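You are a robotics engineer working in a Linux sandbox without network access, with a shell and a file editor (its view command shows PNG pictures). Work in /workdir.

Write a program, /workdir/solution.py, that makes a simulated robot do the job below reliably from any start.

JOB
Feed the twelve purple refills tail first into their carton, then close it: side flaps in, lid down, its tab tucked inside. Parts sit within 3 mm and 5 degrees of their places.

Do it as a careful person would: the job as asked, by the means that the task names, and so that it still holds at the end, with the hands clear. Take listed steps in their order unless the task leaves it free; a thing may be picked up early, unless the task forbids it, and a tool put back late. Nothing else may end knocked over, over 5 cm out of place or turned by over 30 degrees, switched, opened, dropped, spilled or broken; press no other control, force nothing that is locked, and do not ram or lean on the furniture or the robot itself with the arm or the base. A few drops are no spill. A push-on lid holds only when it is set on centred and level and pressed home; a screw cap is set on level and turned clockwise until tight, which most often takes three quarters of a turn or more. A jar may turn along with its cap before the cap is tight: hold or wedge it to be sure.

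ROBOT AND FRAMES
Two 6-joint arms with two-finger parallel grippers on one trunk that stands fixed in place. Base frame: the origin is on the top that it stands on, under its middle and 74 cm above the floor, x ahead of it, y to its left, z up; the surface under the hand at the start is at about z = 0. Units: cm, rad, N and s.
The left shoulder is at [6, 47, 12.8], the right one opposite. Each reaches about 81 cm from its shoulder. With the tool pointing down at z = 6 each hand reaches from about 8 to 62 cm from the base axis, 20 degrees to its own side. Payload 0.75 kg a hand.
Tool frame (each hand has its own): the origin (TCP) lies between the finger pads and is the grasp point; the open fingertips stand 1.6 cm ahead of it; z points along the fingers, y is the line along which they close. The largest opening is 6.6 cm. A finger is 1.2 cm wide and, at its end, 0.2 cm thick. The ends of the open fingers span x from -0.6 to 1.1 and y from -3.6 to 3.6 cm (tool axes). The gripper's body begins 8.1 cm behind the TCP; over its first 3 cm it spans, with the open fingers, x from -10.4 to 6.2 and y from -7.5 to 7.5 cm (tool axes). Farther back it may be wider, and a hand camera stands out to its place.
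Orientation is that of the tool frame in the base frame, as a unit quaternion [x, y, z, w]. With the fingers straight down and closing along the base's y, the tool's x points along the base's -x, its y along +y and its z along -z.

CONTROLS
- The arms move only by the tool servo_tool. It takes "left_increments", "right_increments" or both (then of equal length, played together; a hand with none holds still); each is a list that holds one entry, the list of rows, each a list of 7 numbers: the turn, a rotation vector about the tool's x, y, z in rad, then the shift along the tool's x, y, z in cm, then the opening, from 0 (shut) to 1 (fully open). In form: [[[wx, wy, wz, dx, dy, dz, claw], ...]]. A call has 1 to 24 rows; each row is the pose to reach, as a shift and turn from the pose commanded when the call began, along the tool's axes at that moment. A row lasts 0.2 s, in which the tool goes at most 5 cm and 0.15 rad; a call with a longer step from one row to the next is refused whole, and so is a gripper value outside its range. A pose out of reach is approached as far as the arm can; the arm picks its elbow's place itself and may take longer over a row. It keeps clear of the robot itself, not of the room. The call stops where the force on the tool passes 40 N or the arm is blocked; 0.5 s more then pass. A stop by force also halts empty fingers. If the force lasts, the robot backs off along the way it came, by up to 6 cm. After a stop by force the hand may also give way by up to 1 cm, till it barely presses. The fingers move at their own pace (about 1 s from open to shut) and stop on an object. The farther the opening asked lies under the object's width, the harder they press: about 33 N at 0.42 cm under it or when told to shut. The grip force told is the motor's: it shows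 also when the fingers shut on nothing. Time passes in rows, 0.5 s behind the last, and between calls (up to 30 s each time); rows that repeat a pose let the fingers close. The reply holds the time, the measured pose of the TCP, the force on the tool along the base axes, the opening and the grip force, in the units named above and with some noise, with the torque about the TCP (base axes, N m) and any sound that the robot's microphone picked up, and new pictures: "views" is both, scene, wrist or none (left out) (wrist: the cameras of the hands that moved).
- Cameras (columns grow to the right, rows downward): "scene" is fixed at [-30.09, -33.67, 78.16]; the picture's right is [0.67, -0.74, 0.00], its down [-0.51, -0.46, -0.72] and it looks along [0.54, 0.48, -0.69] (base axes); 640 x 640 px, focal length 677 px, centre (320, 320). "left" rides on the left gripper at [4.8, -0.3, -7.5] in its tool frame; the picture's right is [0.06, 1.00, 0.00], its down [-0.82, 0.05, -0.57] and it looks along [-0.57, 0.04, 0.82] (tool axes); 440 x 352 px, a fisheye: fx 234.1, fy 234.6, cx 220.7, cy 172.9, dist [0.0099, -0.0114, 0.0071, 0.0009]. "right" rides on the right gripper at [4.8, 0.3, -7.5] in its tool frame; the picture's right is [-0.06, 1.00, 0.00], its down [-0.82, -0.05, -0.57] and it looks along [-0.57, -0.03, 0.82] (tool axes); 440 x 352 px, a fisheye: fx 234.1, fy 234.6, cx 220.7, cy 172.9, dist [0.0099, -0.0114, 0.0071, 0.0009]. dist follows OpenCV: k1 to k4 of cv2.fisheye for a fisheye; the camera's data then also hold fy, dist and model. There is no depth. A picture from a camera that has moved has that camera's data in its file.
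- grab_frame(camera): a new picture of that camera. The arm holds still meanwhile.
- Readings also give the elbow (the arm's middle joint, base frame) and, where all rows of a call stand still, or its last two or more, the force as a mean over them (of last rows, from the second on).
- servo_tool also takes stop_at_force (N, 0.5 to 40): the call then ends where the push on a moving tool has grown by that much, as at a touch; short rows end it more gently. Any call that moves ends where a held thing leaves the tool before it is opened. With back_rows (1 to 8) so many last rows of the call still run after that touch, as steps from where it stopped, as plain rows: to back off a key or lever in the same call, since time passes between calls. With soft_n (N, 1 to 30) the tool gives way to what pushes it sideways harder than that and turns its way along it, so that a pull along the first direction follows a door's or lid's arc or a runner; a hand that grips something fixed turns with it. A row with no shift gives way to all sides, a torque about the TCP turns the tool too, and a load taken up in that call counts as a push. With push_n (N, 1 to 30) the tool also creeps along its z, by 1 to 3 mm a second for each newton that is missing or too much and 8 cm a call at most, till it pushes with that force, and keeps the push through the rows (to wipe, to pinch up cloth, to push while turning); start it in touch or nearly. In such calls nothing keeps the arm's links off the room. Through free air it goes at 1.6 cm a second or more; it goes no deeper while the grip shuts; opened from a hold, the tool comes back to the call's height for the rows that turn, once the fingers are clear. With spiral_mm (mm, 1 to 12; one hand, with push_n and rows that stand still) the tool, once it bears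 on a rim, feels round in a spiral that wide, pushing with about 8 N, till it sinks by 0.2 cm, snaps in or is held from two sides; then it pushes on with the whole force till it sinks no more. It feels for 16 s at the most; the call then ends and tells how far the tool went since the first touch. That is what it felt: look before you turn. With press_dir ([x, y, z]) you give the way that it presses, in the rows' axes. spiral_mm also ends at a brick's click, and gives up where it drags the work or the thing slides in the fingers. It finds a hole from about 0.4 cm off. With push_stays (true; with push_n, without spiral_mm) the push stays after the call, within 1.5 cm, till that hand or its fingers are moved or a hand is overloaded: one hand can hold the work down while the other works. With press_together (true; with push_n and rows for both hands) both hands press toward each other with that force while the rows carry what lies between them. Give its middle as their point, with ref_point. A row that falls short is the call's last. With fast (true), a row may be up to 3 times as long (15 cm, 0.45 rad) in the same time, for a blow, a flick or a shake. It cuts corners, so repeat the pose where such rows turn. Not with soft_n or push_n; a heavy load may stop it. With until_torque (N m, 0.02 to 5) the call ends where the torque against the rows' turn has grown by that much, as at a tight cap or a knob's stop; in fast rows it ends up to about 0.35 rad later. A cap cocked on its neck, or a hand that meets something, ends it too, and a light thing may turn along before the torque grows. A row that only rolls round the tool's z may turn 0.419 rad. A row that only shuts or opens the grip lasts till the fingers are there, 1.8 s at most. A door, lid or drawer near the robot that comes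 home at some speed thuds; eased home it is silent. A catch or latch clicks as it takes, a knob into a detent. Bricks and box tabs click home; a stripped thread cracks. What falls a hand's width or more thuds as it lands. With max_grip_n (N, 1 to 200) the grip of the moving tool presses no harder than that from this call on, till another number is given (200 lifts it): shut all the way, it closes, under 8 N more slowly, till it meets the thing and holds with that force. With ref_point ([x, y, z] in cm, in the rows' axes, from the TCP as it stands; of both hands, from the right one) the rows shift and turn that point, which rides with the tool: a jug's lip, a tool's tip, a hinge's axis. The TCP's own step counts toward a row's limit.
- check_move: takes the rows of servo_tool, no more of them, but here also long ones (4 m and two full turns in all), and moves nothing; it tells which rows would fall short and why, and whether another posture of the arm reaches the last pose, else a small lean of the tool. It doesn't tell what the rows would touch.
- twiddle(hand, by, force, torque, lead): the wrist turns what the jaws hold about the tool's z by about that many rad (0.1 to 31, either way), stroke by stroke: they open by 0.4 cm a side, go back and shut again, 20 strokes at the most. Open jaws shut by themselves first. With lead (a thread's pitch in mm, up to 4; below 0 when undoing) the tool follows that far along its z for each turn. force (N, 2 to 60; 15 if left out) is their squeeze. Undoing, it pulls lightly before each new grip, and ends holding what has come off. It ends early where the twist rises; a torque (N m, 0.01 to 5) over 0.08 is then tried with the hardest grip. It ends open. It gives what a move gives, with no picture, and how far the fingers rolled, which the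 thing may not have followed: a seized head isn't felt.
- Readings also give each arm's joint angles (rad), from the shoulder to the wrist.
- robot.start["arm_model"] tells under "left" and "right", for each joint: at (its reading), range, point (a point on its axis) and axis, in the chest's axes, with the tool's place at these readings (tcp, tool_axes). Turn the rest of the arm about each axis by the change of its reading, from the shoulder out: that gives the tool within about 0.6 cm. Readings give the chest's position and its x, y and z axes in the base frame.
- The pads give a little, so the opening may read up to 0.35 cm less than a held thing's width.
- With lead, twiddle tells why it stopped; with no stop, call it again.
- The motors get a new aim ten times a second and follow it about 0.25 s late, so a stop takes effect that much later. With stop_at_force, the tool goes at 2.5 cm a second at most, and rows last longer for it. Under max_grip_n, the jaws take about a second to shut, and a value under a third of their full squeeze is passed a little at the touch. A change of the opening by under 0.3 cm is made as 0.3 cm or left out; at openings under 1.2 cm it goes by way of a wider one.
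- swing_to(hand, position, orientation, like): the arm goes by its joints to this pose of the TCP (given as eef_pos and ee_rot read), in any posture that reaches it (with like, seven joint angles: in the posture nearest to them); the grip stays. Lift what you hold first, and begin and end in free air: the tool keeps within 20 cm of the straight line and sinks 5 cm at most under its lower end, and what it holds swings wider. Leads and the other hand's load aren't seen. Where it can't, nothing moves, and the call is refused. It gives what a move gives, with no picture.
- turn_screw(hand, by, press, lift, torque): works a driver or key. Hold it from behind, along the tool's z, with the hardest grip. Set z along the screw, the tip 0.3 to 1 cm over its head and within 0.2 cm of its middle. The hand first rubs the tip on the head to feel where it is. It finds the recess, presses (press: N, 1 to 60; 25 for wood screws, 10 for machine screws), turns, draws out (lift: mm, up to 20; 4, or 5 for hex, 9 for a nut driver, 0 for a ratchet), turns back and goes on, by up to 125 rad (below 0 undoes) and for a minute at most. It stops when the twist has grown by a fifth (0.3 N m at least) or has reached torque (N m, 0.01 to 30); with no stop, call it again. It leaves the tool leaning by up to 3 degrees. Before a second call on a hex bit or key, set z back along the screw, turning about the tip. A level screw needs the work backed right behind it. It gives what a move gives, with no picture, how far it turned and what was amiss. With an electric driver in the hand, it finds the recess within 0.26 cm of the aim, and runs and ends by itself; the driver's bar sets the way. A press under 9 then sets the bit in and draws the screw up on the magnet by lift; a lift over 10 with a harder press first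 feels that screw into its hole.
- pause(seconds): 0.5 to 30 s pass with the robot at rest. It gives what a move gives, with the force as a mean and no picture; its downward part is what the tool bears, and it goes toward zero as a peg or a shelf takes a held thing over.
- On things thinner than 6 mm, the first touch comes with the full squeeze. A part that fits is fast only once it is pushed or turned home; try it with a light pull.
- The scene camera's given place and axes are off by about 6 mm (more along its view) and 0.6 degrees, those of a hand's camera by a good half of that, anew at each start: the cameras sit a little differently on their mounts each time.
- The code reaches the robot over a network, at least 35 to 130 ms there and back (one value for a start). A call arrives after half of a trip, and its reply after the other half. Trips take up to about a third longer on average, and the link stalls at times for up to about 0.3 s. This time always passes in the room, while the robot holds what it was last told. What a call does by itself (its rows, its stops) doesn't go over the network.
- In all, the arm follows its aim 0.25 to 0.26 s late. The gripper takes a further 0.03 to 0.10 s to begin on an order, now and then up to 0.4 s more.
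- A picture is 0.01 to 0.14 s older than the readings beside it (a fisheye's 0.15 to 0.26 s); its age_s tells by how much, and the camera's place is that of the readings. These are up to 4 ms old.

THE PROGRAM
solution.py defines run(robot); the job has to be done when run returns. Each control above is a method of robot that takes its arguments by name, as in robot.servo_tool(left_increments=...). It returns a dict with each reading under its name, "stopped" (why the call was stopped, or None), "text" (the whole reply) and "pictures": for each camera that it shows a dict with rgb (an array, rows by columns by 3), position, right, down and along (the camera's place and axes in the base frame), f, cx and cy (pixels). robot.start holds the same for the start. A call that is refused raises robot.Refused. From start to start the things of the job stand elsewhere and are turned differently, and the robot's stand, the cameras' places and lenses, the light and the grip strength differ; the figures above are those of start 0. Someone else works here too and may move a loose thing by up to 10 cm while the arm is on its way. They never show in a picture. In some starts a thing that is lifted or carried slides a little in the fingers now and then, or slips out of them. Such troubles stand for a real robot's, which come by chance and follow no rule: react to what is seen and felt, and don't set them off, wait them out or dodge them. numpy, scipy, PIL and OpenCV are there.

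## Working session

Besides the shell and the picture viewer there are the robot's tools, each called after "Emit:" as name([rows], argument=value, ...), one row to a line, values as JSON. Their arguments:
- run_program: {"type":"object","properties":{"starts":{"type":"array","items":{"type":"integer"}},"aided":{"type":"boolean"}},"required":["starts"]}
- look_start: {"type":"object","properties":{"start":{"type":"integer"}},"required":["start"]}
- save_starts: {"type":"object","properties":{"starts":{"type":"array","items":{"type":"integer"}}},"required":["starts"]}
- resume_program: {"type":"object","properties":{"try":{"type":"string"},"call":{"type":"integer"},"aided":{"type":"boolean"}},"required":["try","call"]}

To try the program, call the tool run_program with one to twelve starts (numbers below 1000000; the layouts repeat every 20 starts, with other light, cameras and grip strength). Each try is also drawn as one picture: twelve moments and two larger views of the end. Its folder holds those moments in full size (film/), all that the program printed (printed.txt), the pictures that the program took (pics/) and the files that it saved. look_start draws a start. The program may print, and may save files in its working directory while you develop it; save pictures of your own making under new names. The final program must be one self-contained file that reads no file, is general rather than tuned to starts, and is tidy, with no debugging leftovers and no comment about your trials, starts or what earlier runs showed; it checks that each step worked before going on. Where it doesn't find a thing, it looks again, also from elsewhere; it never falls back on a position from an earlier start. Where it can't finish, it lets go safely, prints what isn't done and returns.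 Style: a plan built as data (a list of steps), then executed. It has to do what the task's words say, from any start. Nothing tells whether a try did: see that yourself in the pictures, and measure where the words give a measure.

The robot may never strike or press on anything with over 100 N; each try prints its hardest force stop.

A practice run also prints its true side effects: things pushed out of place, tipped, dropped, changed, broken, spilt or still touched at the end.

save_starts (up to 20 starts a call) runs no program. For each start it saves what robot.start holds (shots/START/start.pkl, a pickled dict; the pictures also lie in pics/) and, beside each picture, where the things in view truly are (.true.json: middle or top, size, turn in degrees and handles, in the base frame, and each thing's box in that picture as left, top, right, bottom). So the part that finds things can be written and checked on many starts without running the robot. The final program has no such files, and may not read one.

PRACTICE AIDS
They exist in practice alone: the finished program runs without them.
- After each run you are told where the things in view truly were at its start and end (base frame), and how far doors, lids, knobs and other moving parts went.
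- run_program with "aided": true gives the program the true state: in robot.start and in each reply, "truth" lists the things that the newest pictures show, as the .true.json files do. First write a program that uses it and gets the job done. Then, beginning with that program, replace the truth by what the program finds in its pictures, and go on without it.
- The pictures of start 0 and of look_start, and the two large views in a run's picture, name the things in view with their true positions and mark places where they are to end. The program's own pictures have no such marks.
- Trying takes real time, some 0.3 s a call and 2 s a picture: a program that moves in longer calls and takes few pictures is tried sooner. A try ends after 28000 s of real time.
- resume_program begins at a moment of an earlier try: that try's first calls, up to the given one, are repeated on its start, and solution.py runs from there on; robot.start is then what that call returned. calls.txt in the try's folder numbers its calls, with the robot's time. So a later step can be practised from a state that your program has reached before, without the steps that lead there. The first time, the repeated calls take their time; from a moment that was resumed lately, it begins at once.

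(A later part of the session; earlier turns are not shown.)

```bash
cd /workdir && ls src && wc -l src/a_geo.py src/b_board.py src/c_arm.py src/d_job.py && cat src/d_job.py
```

```text
a_geo.py
b_board.py
c_arm.py
closure_ok.txt
d_job.py
e10.py
e11.py
e12.py
e13.py
e14.py
e15.py
e16.py
e17.py
e18.py
e19.py
e20.py
e21.py
e22.py
e23.py
e24.py
e25.py
e26.py
e27.py
e28.py
e29.py
e30.py
e31.py
e32.py
e33.py
e34.py
e35.py
e36.py
e37.py
e38.py
e39.py
e40.py
e41.py
e42.py
e43.py
e44.py
e45.py
e46.py
e47.py
e48.py
e49.py
e5.py
e50.py
e51.py
e52.py
e53.py
e54.py
e55.py
e56.py
e57.py
e58.py
e59.py
e60.py
e61.py
e62.py
e62a.py
e63.py
e64.py
e65.py
e66.py
e67.py
e68.py
e69.py
e7.py
e70.py
e71.py
e72.py
e73.py
e8.py
e9.py
s_state.py
y_close.py
y_fill.py
y_ob.py
z_dbg.py
  126 src/a_geo.py
  193 src/b_board.py
  318 src/c_arm.py
  420 src/d_job.py
 1057 total


# ---------------------------------------------------------------- getting ready

STEEP, FLAT = 40, 68       # degrees by which the fingers lean from straight down


def steep(arm, x, y, z):
    """A pose with y counted toward the arm's own side."""
    return np.array([x, y * arm.side, z], float), arm.tilted(STEEP)


def park(arm):
    arm.move(steep(arm, 0, 25, 29), opening=OPENING)


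def find_work(cell, attempt):
    if cell.survey() is None:
        for arm in cell.arms.values():
            arm.move((np.array([30 - 6 * attempt, arm.side * (26 + 6 * attempt), 36]), arm.pose()[1]))
        raise Trouble("the board is not in view")


def take_posture(cell, attempt):
    """Brings each hand over its own racks, in the posture in which it works."""
    for arm in cell.arms.values():
        p, R = arm.pose()
        arm.move((np.array([8, arm.side * max(22, abs(p[1])), 33]), R))
    for arm in cell.arms.values():
        view = steep(arm, 0, 20 - 3 * attempt, 30 + attempt)
        arm.swing(view)
        arm.calibrate()
        arm.locate()
        arm.settle(view, 0.3)
        arm.look()
    for arm in cell.arms.values():
        park(arm)


def learn_offsets(cell, attempt, hand):
    """Looks at the board from where the hand will let a refill go, and from where it will hold one up."""
    arm = cell.arms[hand]
    arm.move(steep(arm, 0, 10, 29), steep(arm, -1, -1, 27))
    arm.look()
    arm.move(steep(arm, -1, -1, 38.5))
    arm.look()
    park(arm)


# ---------------------------------------------------------------- the refills

GRASP = 18.0               # the height at which a refill is taken from its rack
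CARRY = 22.8               # the height at which a refill's tail travels
LEAN = 2.1                 # degrees by which a refill is set down leaning toward the hinge


class Load:
    """A refill that hangs by its head in an arm's fingers: its tail and its axis in the tool frame."""

    def __init__(self, arm, slot):
        self.arm, self.slot = arm, slot
        p, R = arm.pose()
        self.tail = R.T @ (np.array([*slot, SLOT_FOOT]) - p) * [1, 0, 1]
        self.up = unit(R[2] * [1, 0, 1])

    def where(self):
        p, R = self.arm.pose()
        return p + R @ self.tail, R @ self.up

    def pose(self, tail, lean=0.0):
        R = turn([0, np.radians(lean), 0]) @ axes([0, 0, 1], [0, 1, 0]) @ axes(self.up, self.arm.tilted(STEEP)[1]).T
        return np.asarray(tail, float) - R @ self.tail, R

    def bring(self, goal, within, tries, speed, lean=0.0):
        for _ in range(tries):
            tail, up = self.where()
            if (abs(tail - goal) < within).all() and abs(up[:2] - [np.radians(lean), 0]).max() < 0.011:
                break
            self.arm.move(self.pose(goal, lean), speed=speed)

    def inspect(self, view):
        """Checks in a scene picture that the refill is there and hangs as it was taken."""
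        tail, up = self.where()
        angle = swing_of(view, tail + LENGTH * up, up)
        if angle is None and self.arm.width() < 0.08:
            raise Dropped("the fingers hold no refill")
        if angle is not None and abs(angle) > np.radians(3.5):
            swung = turn(self.arm.pose()[1][0] * [0, angle, 0])
            self.tail, self.up = swung @ self.tail, swung @ self.up
            raise Trouble("the refill has swung in the fingers")


def pick(arm):
    """Draws the outermost refill on the arm's side out of its rack."""
    slot = next((slot for slot in arm.cell.slots if slot[1] * arm.side > 0), None)
    if slot is None:
        raise Trouble("no refill is left in the racks on this side")
    x, y = slot[0], abs(slot[1])
    over, head = steep(arm, x, y + 0.6, 22.3), steep(arm, x, y + 0.6, GRASP)
    arm.move(steep(arm, x, y, 26), over, opening=2.6)
    arm.cell.survey()
    arm.look()
    arm.settle(over, 0.3, 1)
    arm.move(head, speed=1.2)
    arm.settle(head, 0.15, 2)
    arm.look()
    arm.grip(0, 5)
    arm.load = Load(arm, slot)
    arm.cell.slots.remove(slot)
    p, R = arm.pose()
    arm.move((p + [0, 0, 6], R), speed=1.2)


def enter(load, x, y):
    """Carries the refill over the flap, and dips its tail into the mouth at x and y."""
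    arm = load.arm
    here = load.where()[0]
    arm.move(load.pose([*here[:2], CARRY]))
    arm.move(load.pose([x, np.clip(here[1], -7, 7), CARRY]), load.pose([x, y, CARRY]))
    arm.move(load.pose([x, y, RIM + 1.4]), speed=1)
    view = arm.cell.survey()
    arm.look()
    load.inspect(view)
    load.bring([x, y, RIM + 0.8], [0.15, 0.2, 0.6], 6, 1)
    arm.move(load.pose([x, y, RIM - 1.8]), speed=0.5)
    if load.where()[0][2] > RIM - 1.1:
        arm.move(load.pose(load.where()[0] - [0, 0, 0.8]), speed=0.5)
    if load.where()[0][2] > RIM - 1.0:
        raise Trouble("the refill's tail has caught at the mouth")


def lower(load, x, y, height):
    """Slides the refill down in front of the others, and sets its tail over x and y."""
    arm = load.arm
    mouth, low, out = load.where()[0][0], max(x - 0.4, -2.1), np.sign(y)
    middle = mouth + (low - mouth) * (0.5 if low < mouth else 0.3)
    arm.move(load.pose([mouth, 0.9 * out, 17]), load.pose([middle, 1.05 * out, 14], 0.5),
             load.pose([low, 1.1 * out, 8], 1.3), load.pose([low, 1.1 * out, height + 0.9], LEAN), speed=0.8)
    arm.locate()
    load.bring([max(x - 0.25, -2.1), 1.1 * out, height], [0.25, 0.2, 0.3], 3, 0.4, LEAN)
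    if load.where()[0][2] > height + 1:
        raise Trouble("the refill does not slide down")
    arm.creep(load.tail, [x, y])


def let_go(arm, tight):
    """Opens a little and draws off. A refill that a tight place holds up is taken again and pushed down."""
    arm.load = None
    arm.grip(0.8)
    p, R = arm.pose()
    if tight:
        arm.grip(0)
        arm.move((p - [0, 0, 0.9], R), speed=0.5)
        arm.grip(0.8)
    arm.move((p + [0, 0, 2.5], R), speed=1)
    arm.move(steep(arm, 0.3, 0, 26), opening=5.3)
    arm.locate()
    arm.move(steep(arm, 0, 12, 27))


def feed(cell, attempt, hand, mouth, place, height):
    """One refill from its rack to its place, which is in the row across from the hand."""
    arm = cell.arms[hand]
    for other in cell.arms.values():
        if other is not arm and abs(other.pose()[0][1]) < 22:
            park(other)
    try:
        if arm.load is None:
            pick(arm)
        enter(arm.load, max(mouth - 0.3 * attempt, -1.8), -0.6 * arm.side)
    except Dropped:
        cell.slots.insert(0, arm.load.slot)
        arm.load = None
        raise
    with suppress(Dropped):        # from here on, it can only fall into the carton
        lower(arm.load, place, -1.22 * arm.side, height)
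    let_go(arm, tight=place < -1.9)


# ---------------------------------------------------------------- the closure

PINCH = 4.45               # the opening that stands the tab upright under the lid


def fingertip(arm, R, x, y, height, opening):
    """The pose that has the front finger's lowest corner at x and y, and that high over the rim."""
    across = R[:, 1] * np.sign(R[0, 1])
    return np.array([x, y * arm.side, RIM + height]) + across * opening / 2 - R @ TIP, R


def flat(arm, x, y, height, opening=0.0, twist=10):
    """Fingers that come from the side, twisted so that the back one is the higher."""
    return fingertip(arm, arm.tilted(FLAT) @ turn([0, 0, np.radians(twist) * arm.side]), x, y, height, opening)


def astride(arm, x, height, opening, roll):
    """Fingers astride the lid, rolled so that the back one reaches down to the carton's wall."""
    return fingertip(arm, arm.tilted(STEEP, -roll), x, 0, height, opening)


def stand_by(arm):
    arm.move((np.array([0, 14 * arm.side, 27]), arm.tilted(FLAT)), opening=OPENING)


def view_from_above(arm):
    arm.move(steep(arm, 0, -1, 27), opening=OPENING)
    return arm.look()


def fold_flap(cell, attempt, hand, x, opening, twist):
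    """Sweeps the flap on the hand's side inward with the front finger, which stays on it."""
    arm = cell.arms[hand]
    stand_by(arm)
    cell.survey()
    arm.look()
    arm.move(flat(arm, -3, 6, 2, OPENING, twist))
    arm.locate()
    outside, bent, down = (flat(arm, x, y, height, opening, twist) for y, height in ((5, 1.3), (2.3, 1.3), (1.4, 0.55)))
    arm.move(outside, opening=opening)
    arm.locate()
    arm.settle(outside)
    arm.move(bent, speed=0.5)
    arm.move(down, speed=0.5)
    arm.locate()
    arm.settle(down)
    if np.linalg.norm(arm.pose()[0] - down[0]) > 0.7:
        raise Trouble("the finger has not got onto the flap")


def meet_lid(arm):
    """Comes from behind the half-shut lid and leans on it."""
    arm.move(flat(arm, 1.9, 4, 3.4), opening=0)
    arm.move(flat(arm, 1.7, 1.2, 3.3))
    arm.settle(flat(arm, 1.7, 1.2, 3.3))
    arm.glide(flat(arm, 0.1, 1.2, 2.3), pressing=True)


def lid_under(arm):
    """The angle, in degrees, of a lid that leans against the arm's fingertips."""
    p, R = arm.pose()
    x, _, z = p + R @ TIP
    return np.degrees(np.arctan2(z - RIM - 0.33, 2.65 - x))


def press_lid(arm, depth):
    """Presses until the lid lies flat, and takes the hand away."""
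    for extra in (0, 0.5, 1):
        arm.glide(flat(arm, -1.2, 1.2, depth - extra), pressing=True)
        if lid_under(arm) < 1.8:
            break
    arm.glide(flat(arm, -1.2, 1.2, 3), pressing=True)
    stand_by(arm)


def lower_lid(cell, attempt):
    """The left hand's back finger draws the lid over the flaps; the right hand then presses it flat."""
    left, right = cell.arms.values()
    for x, opening, twist in ((-0.6, 4.0, 20), (-0.7, 3.0, 24), (-0.9, 2.1, 24)):
        left.glide(flat(left, x, 1.4, 0.55, opening, twist), opening)
    right.move(flat(right, -0.9, 2.8, 0.9), speed=0.5)
    right.move(flat(right, -0.9, 5, 1.5), speed=1)
    meet_lid(right)
    left.move(flat(left, -0.9, 3, 0.8, 2.8, 24), opening=2.8, speed=0.5)
    left.move(flat(left, -1.2, 5.5, 1.2, 2.8, 24), speed=1)
    right.glide(flat(right, -0.7, 1.2, 1.4), pressing=True)
    press_lid(right, 0.1)
    left.move(steep(left, 0, 7, 27))
    camera = view_from_above(left)
    if lid_angle(camera) > 62 or flap_shows(camera, 1) or flap_shows(camera, -1):
        raise Trouble("the lid does not lie over both flaps")


def hold_lid(arm, height):
    """Holds the lid ajar under the fingertips."""
    arm.move(flat(arm, -3, 6, 3.4, OPENING), opening=OPENING)
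    arm.locate()
    meet_lid(arm)
    arm.glide(flat(arm, -0.8, 1.2, height), pressing=True)
    arm.locate()
    arm.settle(flat(arm, -0.8, 1.2, height))


def pinch_tab(arm, holder, overlap):
    """Squeezes gently from the tab's edge to the back wall, while the holder lets the crease rise.

    The front finger reaches down past a straight tab's edge by overlap, so that its pad takes it.
    """
    above = astride(arm, -3.65, 3.8, OPENING, 15)
    arm.move((above[0] + [0, 4 * arm.side, 0.6], above[1]))
    arm.locate()
    arm.move(above)
    arm.locate()
    arm.settle(above)
    lid = np.radians(lid_under(holder))
    height = np.clip(LID * np.sin(lid) + TAB * np.sin(lid - 0.21) - overlap, 0.5, 1.3)
    beside = astride(arm, -3.55, height, OPENING, 15)
    arm.move(beside, speed=0.8)
    arm.locate()
    arm.settle(beside)
    arm.glide(astride(arm, -2.85, height - 0.15, 5.4, 15), 5.4, pressing=True, max_grip_n=5)
    arm.glide(astride(arm, -2.3, 0.6, PINCH, 13), PINCH, pressing=True)
    for _ in range(4):
        if arm.width() > PINCH + 0.3 and lid_under(holder) < 28:
            p, R = holder.pose()
            holder.move((p + [0, 0, 0.3], R), speed=0.3)
            arm.grip(PINCH, 6)
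    if arm.width() > PINCH + 0.3:
        raise Trouble("the tab does not fold")
    arm.glide(astride(arm, -2.1, 0.35, PINCH, 11), PINCH, max_grip_n=1.5)


def sink_tab(arm, pincher):
    """Lowers the lid until the pinched tab has entered behind the front wall; the pinch then lets go."""
    if lid_under(arm) > 31:
        raise Trouble("the lid stands too high to be pressed")
    arm.glide(flat(arm, -1.0, 1.2, 0.3))
    if lid_under(arm) > 14:
        pincher.grip(PINCH + 0.32)
        arm.glide(flat(arm, -1.0, 1.2, 0), pressing=True)
    if lid_under(arm) > 16:
        raise Trouble("the lid does not go down")
    pincher.glide(astride(pincher, -2.5, 1.5, 5.4, 12), 5.4, pressing=True)
    pincher.move(steep(pincher, 0, 4, 26), opening=OPENING, max_grip_n=200)


def tuck_tab(cell, attempt):
    """The right hand holds the lid ajar, the left pinches the tab under, and the right presses both home."""
    left, right = cell.arms.values()
    height, overlap = (1.4, 0.5) if attempt % 4 == 0 else (1.5, 0.9)     # a tab that was bent before hangs lower
    tucked = attempt > 0 and lid_angle(view_from_above(left)) < 8
    left.move(steep(left, 0, 12, 28), opening=OPENING)
    cell.survey()
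    hold_lid(right, height)
    if not tucked:
        pinch_tab(left, right, overlap)
        sink_tab(right, left)
    press_lid(right, -0.3)
    cell.call("pause", seconds=2)
    if lid_angle(view_from_above(left)) > 8:
        raise Trouble("the lid springs open, so its tab is not inside")


def clear_hands(cell, attempt):
    for arm in cell.arms.values():
        park(arm)


# ---------------------------------------------------------------- the plan

Step = namedtuple("Step", "words action arguments tries")

# The carton fills from the hinge forward, the two rows taking turns to go first.
# Each refill: the hand, the x at which it enters, the x of its tail, and the height it is let go at.
REFILLS = [(("left", "right", "right", "left")[n % 4], min(-0.2, 0.22 - 0.17 * n),
            min(1.0, 1.15 - 0.59 * (n // 2) - 0.2 * (n % 2)), 5.6 if n < 4 else 5.1) for n in range(12)]

PLAN = [
    Step("find the board", find_work, (), 4),
    Step("bring the hands over the racks", take_posture, (), 3),
    Step("sight the carton with the left hand", learn_offsets, ("left",), 3),
    Step("sight the carton with the right hand", learn_offsets, ("right",), 3),
    *(Step(f"feed refill {n + 1}", feed, refill, 5) for n, refill in enumerate(REFILLS)),
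    Step("fold in the right flap", fold_flap, ("right", -0.9, 0.0, 10), 3),
    Step("fold in the left flap", fold_flap, ("left", -0.6, OPENING, 16), 3),
    Step("bring the lid down", lower_lid, (), 1),
    Step("tuck in the tab", tuck_tab, (), 8),
    Step("clear the hands", clear_hands, (), 2),
]


def withdraw(arm):
    """Lifts the hand straight up, clear of the work; an empty hand first loosens its fingers."""
    p, R = arm.pose()
    if arm.load is None:
        arm.grip(min(OPENING, arm.width() + 1), max_grip_n=200)
        lifted = p + [0, 0, max(0.0, 27 - p[2])]
        arm.move((lifted, R), (lifted + [0, 5 * arm.side * (abs(p[1]) < 10), 0], R), speed=1)
    else:
        arm.move((p + [0, 0, max(0.0, CARRY - arm.load.where()[0][2])], R), speed=1)


def put_back(arm):
    """Stands the refill in hand in its rack again."""
    load = arm.load
    here, (x, y) = load.where()[0], load.slot
    arm.move(*(load.pose([*spot, CARRY]) for spot in ((-1, here[1]), (-1, 7 * arm.side), (x, y))))
    arm.move(load.pose([x, y, 7]), speed=1.2)
    arm.creep(load.tail, [x, y])
    arm.move(load.pose([x, y, SLOT_FOOT + 0.5]), speed=0.5)
    arm.load = None
    withdraw(arm)


def carry_out(cell, step):
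    """Tries a step until it has worked; False where it never does."""
    for attempt in range(step.tries):
        try:
            step.action(cell, attempt, *step.arguments)
            return True
        except (Trouble, cell.robot.Refused) as trouble:
            print(f"{step.words}: {trouble}")
        for arm in reversed(cell.arms.values()):
            if arm.name in step.arguments or not step.arguments:
                with suppress(Trouble, cell.robot.Refused):
                    withdraw(arm)
    return False


def run(robot):
    cell = Cell(robot)
    for number, step in enumerate(PLAN):
        if not carry_out(cell, step):
            for arm in cell.arms.values():
                with suppress(Trouble, robot.Refused):
                    withdraw(arm)
                    if arm.load is not None:
                        put_back(arm)
            print("Not done:", "; ".join(left.words for left in PLAN[number:]))
            return
    print("Done: twelve refills are in the carton, and it is closed.")
```

```bash
cd /workdir && cat src/c_arm.py
```

```text
# ---------------------------------------------------------------- the arms

OPENING = 6.6
# A finger's outline as its hand's camera sees it, wide open, in the tool frame.
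FINGER = np.array([[1.852, 5.299, -3.171], [0.858, 3.332, 1.637], [-0.105, 3.286, 1.532], [-2.067, 3.772, -4.5]])
TIP = np.array([-0.1, 0, 1.55])            # the lowest corner of the shut fingers
POSTURE = [0.8, -0.4, 0, 2.0, 0.5, 0.9, 2.3]
DEAD_BAND = np.array([4, 8, 5.5, 3.5, 3.5, 3.5]) * 1e-3   # rad that a joint trails its aim by friction
SAG = 1.0                  # by which a hand hangs under its aim


class Trouble(Exception):
    """A step could not be done."""


class Dropped(Trouble):
    """The refill has left the fingers."""


def fit_fingers(given, brightness):
    """A hand camera laid onto the outline of its open fingers, and the share of the worse one that matches."""
    points, tangents = [], []
    for side in (1, -1):
        corners = FINGER * [1, side, 1]
        for i, (first, last, count) in enumerate([(0.05, 0.92, 14), (0.25, 0.75, 5), (0.04, 0.95, 24)]):
            edge = corners[i + 1] - corners[i]
            points += [corners[i] + t * edge for t in np.linspace(first, last, count)]
            tangents += [side * unit(edge)] * count
    points, tangents = np.array(points), np.array(tangents)
    stiffness = np.diag(1 / np.array([0.9, 0.9, 1.2, 0.0105, 0.0105, 0.0105]) ** 2)
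    strain = np.zeros(6)
    for reach in (20, 12, 6, 3, 2):
        camera = given.nudged(strain)
        uv, n, _ = camera.normals(points, tangents)
        offset, rise = steepest_rise(np.sqrt(brightness), uv, n, reach)
        good = rise > 0.3 * np.median(rise)
        step, rest = robust_step(camera.slopes(points[good], n[good]), offset[good],
                                 max(0.5, reach / 5), stiffness, strain)
        strain = strain + step
    good[good] = abs(rest) < 0.7
    return given.nudged(strain), good.reshape(2, -1).mean(1).min()


def past_fingers(mount, width):
    """1 where a hand's camera sees past its own fingers, else 0."""
    height, breadth = mount.rgb.shape[:2]
    free = np.ones((height, breadth), np.uint8)
    for side, far in ((1, breadth + 50), (-1, -50)):
        a, b, c, d = (FINGER - [0, (OPENING - width) / 2, 0]) * [1, side, 1]
        uv = mount.project([a, (a + b) / 2, b, c, d, d + 0.45 * (d - c)])
        corners = np.vstack([[far, uv[0, 1] - 12], uv[0] - [0, 10], uv[1:],
                             [uv[-1, 0], height + 50], [far, height + 50]])
        cv2.fillPoly(free, [np.round(corners).astype(np.int32)], 0)
    return cv2.erode(free, np.ones((9, 9), np.uint8)).astype(np.float32)


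class Offsets:
    """How far a hand truly is from its readings (a shift and a turn, base frame).

    This is a smooth function of the hand's pose, learnt from all its pictures as a Gaussian
    process. The board may drift meanwhile; its age counts how far it may have done so.
    """

    SPREAD = np.diag(np.array([1.2, 1.2, 1.2, 0.05, 0.05, 0.05]) ** 2)
    DRIFT = np.diag(np.array([0.01, 0.01, 0, 0, 0, 0.0002]) ** 2)

    def __init__(self):
        self.seen, self.firmness, self.pull = np.zeros((0, 13)), [], []
        self.weights, self.gain = np.zeros(0), np.zeros((0, 0))

    @staticmethod
    def key(p, R, age):
        return np.r_[p / 40, R.ravel() / 1.8, age][None]

    def kernel(self, a, b):
        d = cdist(a[:, :12], b[:, :12])
        smooth = 1 + np.exp(-d * d / 2) + 0.003 * np.exp(-3 * d)
        return np.kron(smooth, self.SPREAD) + np.kron(np.minimum.outer(a[:, 12], b[:, 12]), self.DRIFT)

    def mean(self, key):
        return self.kernel(key, self.seen) @ self.weights

    def doubt(self, key):
        k = self.kernel(key, self.seen)
        return self.kernel(key, key) - k @ self.gain @ k.T

    def learn(self, key, offset, firmness):
        """Takes in the offset that a picture gave when weighed against what was known."""
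        self.pull.append(firmness @ offset + np.linalg.solve(self.doubt(key), offset - self.mean(key)))
        self.firmness.append(firmness)
        self.seen = np.vstack([self.seen, key])
        firm = block_diag(*self.firmness)
        inverse = np.linalg.inv(np.eye(len(firm)) + firm @ self.kernel(self.seen, self.seen))
        self.weights, self.gain = inverse @ np.concatenate(self.pull), inverse @ firm


class Arm:
    """One arm, steered in the board's frame. Its camera tells how far the readings are off."""

    def __init__(self, cell, name):
        self.cell, self.name = cell, name
        self.side = 1 if name == "left" else -1
        start = cell.robot.start
        self.model = {key: np.array(value) for key, value in start["arm_model"][name].items()}
        camera, (p, R) = Camera(start["pictures"][name]), self.reading()
        self.given = self.mount = camera.at(R.T @ (camera.p - p), R.T @ camera.R)
        self.brightest = blurred(camera.rgb).mean(2)
        self.offsets = Offsets()
        self.aim, self.slack, self.opening = self.reading(), np.zeros(6), OPENING
        self.meant = None          # where the last move led, had nothing held the tool back
        self.load = None

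    def reading(self):
        state = self.cell.state
        return (np.array(state[self.name + "_eef_pos"], float),
                Rotation.from_quat(state[self.name + "_ee_rot"]).as_matrix())

    def width(self):
        return self.cell.state[self.name + "_grip_width"]

    def joints(self):
        return np.array(self.cell.state[self.name + "_joint angles"], float)

    def pose(self):
        """Where the tool truly is on the board."""
        p, R = self.reading()
        offset = self.offsets.mean(Offsets.key(p, R, self.cell.age))
        return self.cell.axes.T @ (p + offset[:3] - self.cell.origin), self.cell.axes.T @ turn(offset[3:]) @ R

    def as_read(self, p, R):
        """What the readings are where the tool truly is at this pose on the board."""
        true = read = self.cell.origin + self.cell.axes @ p, self.cell.axes @ R
        for _ in range(3):
            offset = self.offsets.mean(Offsets.key(*read, self.cell.age))
            read = true[0] - offset[:3], turn(-offset[3:]) @ true[1]
        return read

    def tilted(self, tilt, roll=0.0):
        """Fingers closing along x, leaning by tilt toward this arm, their ends swung to +x by roll."""
        s, c = np.sin(np.radians(tilt)), np.cos(np.radians(tilt))
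        return turn([0, -np.radians(roll), 0]) @ axes([0, -self.side * s, -c], [0, -self.side * c, s])

    def jacobian(self, joints):
        model, R, t, lines = self.model, np.eye(3), np.zeros(3), []
        for axis, point, angle in zip(model["axis"], model["point"], joints - model["at"]):
            lines.append((R @ axis, R @ point + t))
            step = turn(axis * angle)
            t, R = t + R @ (point - step @ point), R @ step
        tcp = R @ model["tcp"] + t
        return np.array([np.r_[np.cross(a, tcp - o), a] for a, o in lines if a.any()]).T

    def aims(self, start, way, speed, least=1):
        """Aims that lead the tool from start (as read) along the way, each joint's friction allowed for."""
        joints = self.joints()
        driven = self.model["axis"].any(1)
        p, R = start
        lead, lead_turn, slack = self.aim[0] - p, self.aim[1] @ R.T, self.slack
        for goal, goal_R in (self.as_read(*pose) for pose in way):
            step = np.r_[goal - p, turn_of(goal_R @ R.T)]
            count = max(least, int(max(np.linalg.norm(step[:3]) / speed, np.linalg.norm(step[3:]) / 0.1)) + 1)
            for _ in range(count):
                p, R = p + step[:3] / count, turn(step[3:] / count) @ R
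                J = self.jacobian(joints)
                change = np.linalg.lstsq(J, step / count, rcond=1e-4)[0]
                joints[driven] += change
                slack = np.where(abs(change) * count > 0.001, DEAD_BAND * np.sign(change), slack)
                extra = J @ (slack - self.slack)
                yield p + lead + extra[:3], turn(extra[3:]) @ lead_turn @ R, slack

    def play(self, aims, openings=None, **options):
        """Sends the aims, with an opening in cm for each; False where card sliding off a finger cut that short."""
        steps = list(zip(aims, openings or [self.opening] * len(aims)))
        for i in range(0, len(steps), 24):
            p0, R0 = self.aim
            part = steps[i:i + 24]
            rows = [np.r_[turn_of(R0.T @ R), R0.T @ (p - p0), opening / OPENING].tolist() for (p, R, _), opening in part]
            stopped = self.cell.call("servo_tool", **{self.name + "_increments": [rows]}, **options)["stopped"]
            (p, R, self.slack), self.opening = part[-1]
            self.aim = self.reading() if stopped else (p, R)
            if stopped:
                self.meant = self.pose()
                if "held thing" not in stopped:
                    raise Trouble(stopped)
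                if self.load is not None:
                    raise Dropped("the refill has slipped out")
                arm = self.cell.arms["left" if "left hand" in stopped else "right"]
                arm.aim = p, R = arm.reading()
                arm.play([(p + [0, 0, SAG], R, arm.slack)] * 2)
                return False
        return True

    def move(self, *way, speed=2.5, opening=None, **options):
        """Goes through the poses (position, axes) at speed cm a row."""
        if opening is not None:
            self.opening = opening
        aims = list(self.aims(self.reading(), way, speed))
        self.meant = way[-1]
        if not self.play(aims + aims[-1:], **options):
            self.move(way[-1], speed=speed)

    def glide(self, pose, opening=0.0, pressing=False, **options):
        """Goes slowly to the pose, the opening in step. A pressing tool does not make up for its lag."""
        aims = list(self.aims(self.as_read(*self.meant) if pressing else self.reading(), [pose], 1.0, 6))
        openings = np.linspace(self.opening, opening, len(aims) + 1)[1:].tolist()
        self.meant = pose
        if not self.play(aims + aims[-1:], openings + [opening], **options):
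            self.move(pose, speed=0.5)

    def miss(self, pose):
        """How far the tool is from the pose, in cm, a turn counted at 15 cm from it."""
        p, R = self.pose()
        return max(np.linalg.norm(p - pose[0]), 15 * np.linalg.norm(turn_of(pose[1] @ R.T)))

    def settle(self, pose, within=0.12, tries=3):
        for _ in range(tries):
            if self.miss(pose) < within:
                break
            self.move(pose, speed=1.5)
        self.meant = pose

    def creep(self, point, goal):
        """Edges a point of the tool frame to an x and y by shoulder and elbow, which slip least."""
        for _ in range(16):
            p, R = self.pose()
            gap = goal - (p + R @ point)[:2]
            if abs(gap).max() < 0.07:
                break
            J = self.jacobian(self.joints())[:, [0, 2]]
            motion = self.cell.axes.T @ (J[:3] + np.cross(J[3:].T, self.reading()[1] @ point).T)
            change = np.linalg.solve(motion[:2], gap)
            change = np.where(abs(change) > 0.001, np.clip(change, -0.003, 0.003), 0)
            slack = self.slack.copy()
            slack[[0, 2]] = np.where(change, DEAD_BAND[[0, 2]] * np.sign(change), slack[[0, 2]])
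            step = J @ (change + 0.3 * (slack - self.slack)[[0, 2]])
            self.play([(self.aim[0] + step[:3], turn(step[3:]) @ self.aim[1], slack)] * 2)

    def grip(self, opening, rows=4, **options):
        self.opening = opening
        self.play([(*self.aim, self.slack)] * rows, **options)

    def swing(self, pose):
        p, R = self.as_read(*pose)
        self.cell.call("swing_to", hand=self.name, position=p.tolist(), like=POSTURE,
                       orientation=Rotation.from_matrix(R).as_quat().tolist())
        self.cell.call("pause", seconds=1)
        self.aim, self.slack = (p, R), np.zeros(6)

    def calibrate(self):
        """Finds how the camera sits on the hand. Only the fingers stay dark in all pictures."""
        self.brightest = np.maximum(self.brightest, blurred(self.camera().rgb).mean(2))
        self.mount, match = fit_fingers(self.given, self.brightest)
        if match < 0.7:
            raise Trouble(f"the {self.name} hand's camera does not make out its fingers")

    def camera(self):
        """A new picture, placed on the board by the readings."""
        p, R = self.pose()
        return Camera(self.cell.picture(self.name)).at(p + R @ self.mount.p, R @ self.mount.R)

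    def locate(self):
        """Corrects the readings by a picture of the board; returns the camera, or None."""
        cell, guess = self.cell, self.camera()
        p, R = self.reading()
        key, free = Offsets.key(p, R, cell.age), past_fingers(self.mount, self.width())
        to_nudge = np.kron(np.eye(2), cell.axes.T)
        to_nudge[:3, 3:] = cell.axes.T @ np.cross(np.eye(3), R @ self.mount.p).T
        doubt = to_nudge @ self.offsets.doubt(key) @ to_nudge.T
        span = min(9, int(np.degrees(3 * np.sqrt(doubt.diagonal()[3:].max()))))
        start = aim(guess, cell.slots, free, span) if span > 1 else guess
        camera, match, firmness = fit_board(start, cell.slots, free, guess, EDGE_NOISE ** 2 * np.linalg.inv(doubt))
        if match < 0.6:
            return None
        true_R = cell.axes @ camera.R @ self.mount.R.T
        offset = np.r_[cell.origin + cell.axes @ camera.p - true_R @ self.mount.p - p, turn_of(true_R @ R.T)]
        self.offsets.learn(key, offset, to_nudge.T @ firmness @ to_nudge / EDGE_NOISE ** 2)
        cell.age += 1
        return camera

    def look(self):
        """Like locate, for places where the hand must not go on unless it has seen the board."""
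        camera = self.locate() or self.locate()
        if camera is None:
            raise Trouble(f"the {self.name} hand's camera does not find the board")
        return camera


class Cell:
    """The robot, its newest readings and what is known of the board."""

    def __init__(self, robot):
        self.robot, self.state = robot, dict(robot.start)
        self.origin, self.axes, self.view = np.zeros(3), np.eye(3), None
        self.slots, self.age = list(SLOTS), 0
        self.arms = {name: Arm(self, name) for name in ("left", "right")}

    def call(self, control, **arguments):
        reply = getattr(self.robot, control)(**arguments)
        self.state.update(reply)
        return reply

    def picture(self, camera):
        return self.call("grab_frame", camera=camera)["pictures"][camera]

    def survey(self):
        """A new scene picture placed in the board's frame, which follows the board where that has moved."""
        camera, known = Camera(self.picture("scene")), self.view
        view = find_board(camera, self.slots, known)
        if view is None:
            return known and camera.at(known.p, known.R)
        ends = np.array([[0, 22, 6], [0, -22, 6]])
        moved = known is not None and abs(view.project(ends) - known.project(ends)).max() > 2.5
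        if known is None or moved:
            self.view, (self.origin, self.axes) = view, board_frame(camera, view)
        if moved:
            self.age += 2500
            raise Trouble("the board has moved")
        return view
```

```bash
cd /workdir && cat src/a_geo.py src/b_board.py
```

```text
"""Feeds twelve refills into their carton and closes it.

All poses are given in the frame of the work board: its origin is on the table under the carton,
x points to the lid's hinge, y along the racks, z up. Lengths are in cm.
"""
import copy
from collections import namedtuple
from contextlib import suppress

import cv2
import numpy as np
from scipy.linalg import block_diag
from scipy.ndimage import map_coordinates
from scipy.spatial.distance import cdist
from scipy.spatial.transform import Rotation

# ---------------------------------------------------------------- geometry


def unit(v):
    return np.asarray(v, float) / np.linalg.norm(v)


def turn(rotvec):
    return cv2.Rodrigues(np.asarray(rotvec, float))[0]


def turn_of(R):
    return Rotation.from_matrix(R).as_rotvec()


def axes(z, x):
    z = unit(z)
    x = unit(np.asarray(x, float) - z * np.dot(x, z))
    return np.stack([x, np.cross(z, x), z], 1)


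class Camera:
    """A pinhole or fisheye camera at position p with axes R (right, down, along)."""

    def __init__(self, picture):
        self.rgb = picture["rgb"]
        self.p = np.array(picture["position"], float)
        self.R = axes(picture["along"], picture["right"])
        self.f = np.array([picture["f"], picture.get("fy", picture["f"])], float)
        self.c = np.array([picture["cx"], picture["cy"]], float)
        self.k = np.array(picture["dist"], float) if picture.get("model") == "fisheye" else None

    def at(self, p, R):
        other = copy.copy(self)
        other.p, other.R = p, R
        return other

    def nudged(self, step):
        return self.at(self.p + step[:3], turn(step[3:]) @ self.R)

    def _bulge(self, angle):
        return np.polyval([*self.k[::-1], 1], angle * angle)

    def project(self, points):
        q = (np.asarray(points, float) - self.p) @ self.R
        if self.k is None:
            return q[..., :2] / q[..., 2:] * self.f + self.c
        r = np.linalg.norm(q[..., :2], axis=-1, keepdims=True) + 1e-12
        angle = np.arctan2(r, q[..., 2:])
        return q[..., :2] / r * angle * self._bulge(angle) * self.f + self.c

    def rays(self, pixels):
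        m = (np.asarray(pixels, float) - self.c) / self.f
        if self.k is None:
            d = np.concatenate([m, np.ones_like(m[..., :1])], -1)
        else:
            r = np.linalg.norm(m, axis=-1, keepdims=True) + 1e-12
            angle = r
            for _ in range(5):
                angle = r / self._bulge(angle)
            d = np.concatenate([m / r * np.sin(angle), np.cos(angle)], -1)
        return d @ self.R.T / np.linalg.norm(d, axis=-1, keepdims=True)

    def normals(self, points, tangents):
        """Pixels of points on edges, the edges' normals there, and their pixels per cm."""
        uv = self.project(points)
        t = (self.project(points + 0.02 * tangents) - uv) / 0.02
        scale = np.linalg.norm(t, axis=1) + 1e-9
        return uv, np.stack([-t[:, 1], t[:, 0]], 1) / scale[:, None], scale

    def slopes(self, points, normals):
        """How far points move along their normals in the picture as the camera is nudged."""
        uv = self.project(points)
        return np.stack([((self.nudged(e * 1e-4).project(points) - uv) * normals).sum(1) / 1e-4
                         for e in np.eye(6)], 1)


def sample(image, uv):
    return map_coordinates(image, [uv[..., 1], uv[..., 0]], order=1, mode="nearest")


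def blurred(image, sigma=0.7):
    return cv2.GaussianBlur(image.astype(np.float32), (0, 0), sigma)


def warmth(rgb):
    """Red less blue: high on wood, low on the mat."""
    image = blurred(rgb)
    return image[..., 0] - image[..., 2]


def steepest_rise(image, uv, normals, reach):
    """Offset along each normal of the steepest rise of the image, and its height."""
    s = np.arange(-reach - 1, reach + 1.01, 0.5)
    profile = sample(image, uv[:, None] + s[None, :, None] * normals[:, None])
    rise, s = profile[:, 4:] - profile[:, :-4], s[2:-2]
    j = np.clip((rise * (1 - 0.3 * (s / reach) ** 2)).argmax(1), 1, len(s) - 2)
    a, b, c = (rise[np.arange(len(j)), j + i] for i in (-1, 0, 1))
    return s[j] + 0.5 * np.clip(0.5 * (a - c) / np.minimum(a - 2 * b + c, -1e-6), -1, 1), b


def robust_step(slopes, offsets, scale, stiffness, strain):
    """The step that explains the offsets, outliers aside, against a prior already off by strain."""
    step = np.zeros(slopes.shape[1])
    for _ in range(8):
        w = 1 / (1 + ((offsets - slopes @ step) / scale) ** 2)
        step = np.linalg.solve(slopes.T @ (slopes * w[:, None]) + stiffness,
                               slopes.T @ (w * offsets) - stiffness @ strain)
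    return step, offsets - slopes @ step


# ---------------------------------------------------------------- the work board

RIM, HALF_X, HALF_Y = 20.1, 2.27, 2.63     # the carton's mouth
FLOOR = 1.5                                # the carton's floor
FLAP, LID, TAB = 1.85, 4.1, 1.3            # lengths from the creases
LENGTH, WIDTH, SLOT_FOOT = 18.0, 2.7, 1.3  # a refill, and where its tail stands in a rack
SLOTS = [(x, side * y) for y in (22.5, 18.0, 13.5) for x in (-4.0, 4.0) for side in (1, -1)]

# The mat, the carton's holder and the four racks, as pairs of opposite corners.
BLOCKS = np.array([((-8.37, -26.86, 0.829), (8.37, 26.86, 0.83)),
                   ((-3.83, -4.22, 0.83), (3.83, 4.22, 6.97))]
                  + [((x - 1.62, y - 7.21, 0.83), (x + 1.62, y + 7.21, 6.02))
                     for x in (-4, 4) for y in (-18, 18)])
CARTON = [((-2.5, -2.85, 6), (2.5, 2.85, 20.2)), ((-2.1, -3.7, 20), (2.3, 3.7, 22)),
          ((2, -2.8, 20), (3.4, 2.8, 22.5)), ((3, -2.8, 21.5), (5.3, 2.8, 25))]
EDGE_NOISE = 1.5                           # px, allowing for errors that neighbours share
EDGE_BIAS = 0.48                           # px by which wood bleeds into the mat


def block_edges(step):
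    """Points along all edges of the blocks, their directions and their blocks' numbers."""
    rows = []
    for i, (low, high) in enumerate(BLOCKS):
        for a in range(3):
            u, v = (a + 1) % 3, (a + 2) % 3
            n = max(1, int((high[a] - low[a]) / step))
            for pu in (low[u], high[u]):
                for pv in (low[v], high[v]):
                    part = np.zeros((n, 7))
                    part[:, a] = low[a] + (high[a] - low[a]) * (np.arange(n) + 0.5) / n
                    part[:, u], part[:, v], part[:, 3 + a], part[:, 6] = pu, pv, 1, i
                    rows.append(part)
    rows = np.concatenate(rows)
    return rows[:, :3], rows[:, 3:6], rows[:, 6].astype(int)


EDGES = block_edges(0.6)


def first_hit(origin, rays, boxes):
    """The number of the box that each ray meets first (-1: none), and the distance."""
    d = np.where(abs(rays) < 1e-9, 1e-9, rays)[:, None, :]
    a, b = (boxes[None, :, 0] - origin) / d, (boxes[None, :, 1] - origin) / d
    near, far = np.minimum(a, b).max(-1), np.maximum(a, b).min(-1)
    t = np.where((near < far) & (near > 0), near, 1e3)
    return np.where(t.min(1) < 1e3, t.argmin(1), -1), t.min(1)


def solids(slots):
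    """The blocks and all that stands on them and may hide them."""
    refills = [((x - 0.3, y - 1.45, 6), (x + 0.3, y + 1.45, 19.4)) for x, y in slots]
    return np.concatenate([BLOCKS, np.array(CARTON + refills, float)])


def outline(camera, slots, free):
    """Edge points at which wood borders on the mat in this view, with normals toward the wood."""
    points, tangents, block = EDGES
    low, high = BLOCKS[block, 0], BLOCKS[block, 1]
    facing = ((points <= low + 1e-6) & (camera.p < low)) | ((points >= high - 1e-6) & (camera.p > high))
    uv, n, scale = camera.normals(points, tangents)
    keep = np.where(block == 0, points[:, 2] >= high[:, 2] - 1e-6, facing.sum(1) == 1)
    keep &= ((points - camera.p) @ camera.R[:, 2] > 1) & (scale > 0.6)
    keep &= ((uv > 4) & (uv < np.array(free.shape[::-1]) - 5)).all(1) & (sample(free, uv) > 0.5)
    points, uv, n, block, facing = points[keep], uv[keep], n[keep], block[keep], facing[keep]
    ahead, behind = (first_hit(camera.p, camera.rays(uv + s * n), solids(slots))[0] for s in (2.5, -2.5))
    keep = (ahead == 0) != (behind == 0)
    keep &= np.where(ahead == 0, behind, ahead) == np.where(block == 0, -1, block)
    n = n * np.where(ahead == 0, -1, 1)[:, None]
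    inward = camera.rays(uv + 2 * n)
    beside = camera.p + inward * first_hit(camera.p, inward, BLOCKS)[1][:, None]
    keep &= (block == 0) | ((abs(beside - points) * facing).sum(1) < 0.01)
    return points[keep], uv[keep], n[keep]


def contrast(image, free, uv, normals, gap):
    """Mean rise of the image across many candidate outlines at once."""
    def pick(source, q):
        return source[np.clip(q[..., 1] + 0.5, 0, source.shape[0] - 1).astype(int),
                      np.clip(q[..., 0] + 0.5, 0, source.shape[1] - 1).astype(int)]
    rise = pick(image, uv + gap * normals) - pick(image, uv - gap * normals)
    limit = 0.5 * np.ptp(np.percentile(image, [10, 90]))
    return (np.clip(rise, -limit, limit) * pick(free, uv)).mean(-1)


def aim(camera, slots, free, span):
    """Turns the camera, by up to span degrees about each axis, onto the board's outline."""
    points, uv, n = (a[::2] for a in outline(camera, slots, np.ones_like(free)))
    if len(points) < 20:
        return camera
    steps = np.radians(np.arange(-span, span + 0.01, 1.0))
    grid = np.array([(a, b, c) for a in steps for b in steps for c in steps[::2]])
    flow = np.stack([(camera.nudged(np.r_[0, 0, 0, camera.R @ e * 0.02]).project(points) - uv) / 0.02
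                     for e in np.eye(3)], -1)
    score = contrast(blurred(warmth(camera.rgb), 1.5), free, uv + np.einsum("nij,gj->gni", flow, grid), n, 3)
    return camera.nudged(np.r_[0, 0, 0, camera.R @ grid[score.argmax()]])


def fit_board(camera, slots, free, prior, stiffness):
    """The camera laid onto the outline, the share of it that matches, and how firmly it holds."""
    image = warmth(camera.rgb)
    for reach in (8, 5, 3, 2, 2, 2):
        points, uv, n = outline(camera, slots, free)
        if len(points) < 40:
            return camera, 0.0, None
        offset, rise = steepest_rise(image, uv, n, reach)
        good = rise > max(2.0, 0.25 * np.percentile(rise, 75))
        strain = np.r_[camera.p - prior.p, turn_of(camera.R @ prior.R.T)]
        slopes = camera.slopes(points[good], n[good])
        step, rest = robust_step(slopes, offset[good] - EDGE_BIAS, max(0.5, reach / 4), stiffness, strain)
        camera = camera.nudged(step)
    slopes = slopes[abs(rest) < 0.7]
    return camera, len(slopes) / len(points), slopes.T @ slopes


def find_board(camera, slots, known=None):
    """The scene camera placed in the board's frame, or None. Known is where it was placed last."""
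    free = np.ones(camera.rgb.shape[:2], np.float32)
    image = blurred(warmth(camera.rgb), 2.5)
    middle = np.array([24.0, 0, 0])
    shifts = np.array([(x, y, 0) for x in np.arange(-16, 16.1) for y in np.arange(-20, 20.1)])
    guesses = []
    for yaw in np.radians(np.arange(-30, 31, 3)):
        R = turn([0, 0, yaw])
        view = camera.at(R.T @ (camera.p - middle), R.T @ camera.R)
        points, _, n = (a[::2] for a in outline(view, slots, free))
        if len(points) > 20:
            score = contrast(image, free, view.project(points + (shifts @ R)[:, None]), n, 4)
            guesses.append((score.max(), view.at(view.p - shifts[score.argmax()] @ R, view.R)))
    views = [view for _, view in sorted(guesses, key=lambda guess: -guess[0])[:3]]
    if known is not None:
        views.append(camera.at(known.p, known.R))
    fits = [fit_board(view, slots, free, view, np.diag([0.1] * 3 + [30.0] * 3)) for view in views]
    view, match, _ = max(fits, key=lambda fit: fit[1], default=(None, 0, None))
    return view if match > 0.45 else None


def board_frame(camera, view):
    """The board's origin and axes in the base frame, from one camera placed in both frames."""
    R = camera.R @ view.R.T
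    origin = camera.p - R @ view.p
    ray = unit(origin - camera.p)
    return origin - ray * origin[2] / ray[2], turn([0, 0, turn_of(R)[2]])


def colours(camera, points):
    """The picture's colours at a grid of points."""
    uv = camera.project(points).astype(np.float32)
    return cv2.remap(blurred(camera.rgb, 0.6), uv[..., 0], uv[..., 1], cv2.INTER_LINEAR)


def swing_of(view, head, up):
    """The turn about x by which a refill hangs out of line, from its stripes; None where none shows."""
    angles = np.radians(np.arange(-15, 15.01, 0.25))
    down, across = np.meshgrid(np.arange(5, 17, 0.15), np.arange(-2.2, 2.21, 0.1), indexing="ij")
    stripes = []
    for angle in angles:
        u = turn([angle, 0, 0]) @ up
        face = np.log(colours(view, head - down[..., None] * u + across[..., None] * np.cross(u, [1, 0, 0])) + 8)
        stripes.append(abs(np.median(np.diff(face, axis=1), axis=0)).sum() / 3)
    return angles[np.argmax(stripes)] if max(stripes) > 1.4 else None


def at_rim(x, y):
    return np.stack(np.broadcast_arrays(x, y, RIM), -1)


def patch(camera, xs, ys):
    """The colour of a rectangle at the height of the rim, relative to that of the mat."""
    here, mat = (np.median(colours(camera, at_rim(np.linspace(*x, 8)[:, None], np.linspace(*y, 8))), axis=(0, 1))
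                 for x, y in ((xs, ys), ((-0.5, 0.5), (4.8, 5.5))))
    return (here + 1) / (mat + 1)


def lid_angle(camera):
    """How far the lid stands open, in degrees. Seen from above, a raised lid widens from its hinge."""
    if patch(camera, (-1, 1.5), (-2, 1)).mean() < 1.7:
        return 90.0
    x = np.arange(-1.5, 2.1, 0.06)
    start, slope = (a.reshape(-1, 1) for a in np.meshgrid(np.arange(1.3, 3.2, 0.02), np.arange(-0.1, 0.6, 0.005)))
    y = start + slope * (HALF_X - x)
    width = widening = 0
    for side in (1, -1):
        inner, outer = (np.sqrt(colours(camera, at_rim(x, side * (y + gap)))) for gap in (-0.06, 0.06))
        best = np.linalg.norm((outer - inner).mean(1), axis=-1).argmax()
        width, widening = width + start[best, 0], widening + slope[best, 0]
    return np.degrees(np.arctan2(widening * (camera.p[2] - RIM), width + widening * (HALF_X - camera.p[0])))


def flap_shows(camera, side):
    """Whether, seen from above, plain card lies beside the mouth where the bluish mat should show."""
    red, _, blue = patch(camera, (0.6, 1.4), (3.25 * side, 3.5 * side))
    return red > 1.14 * blue
```

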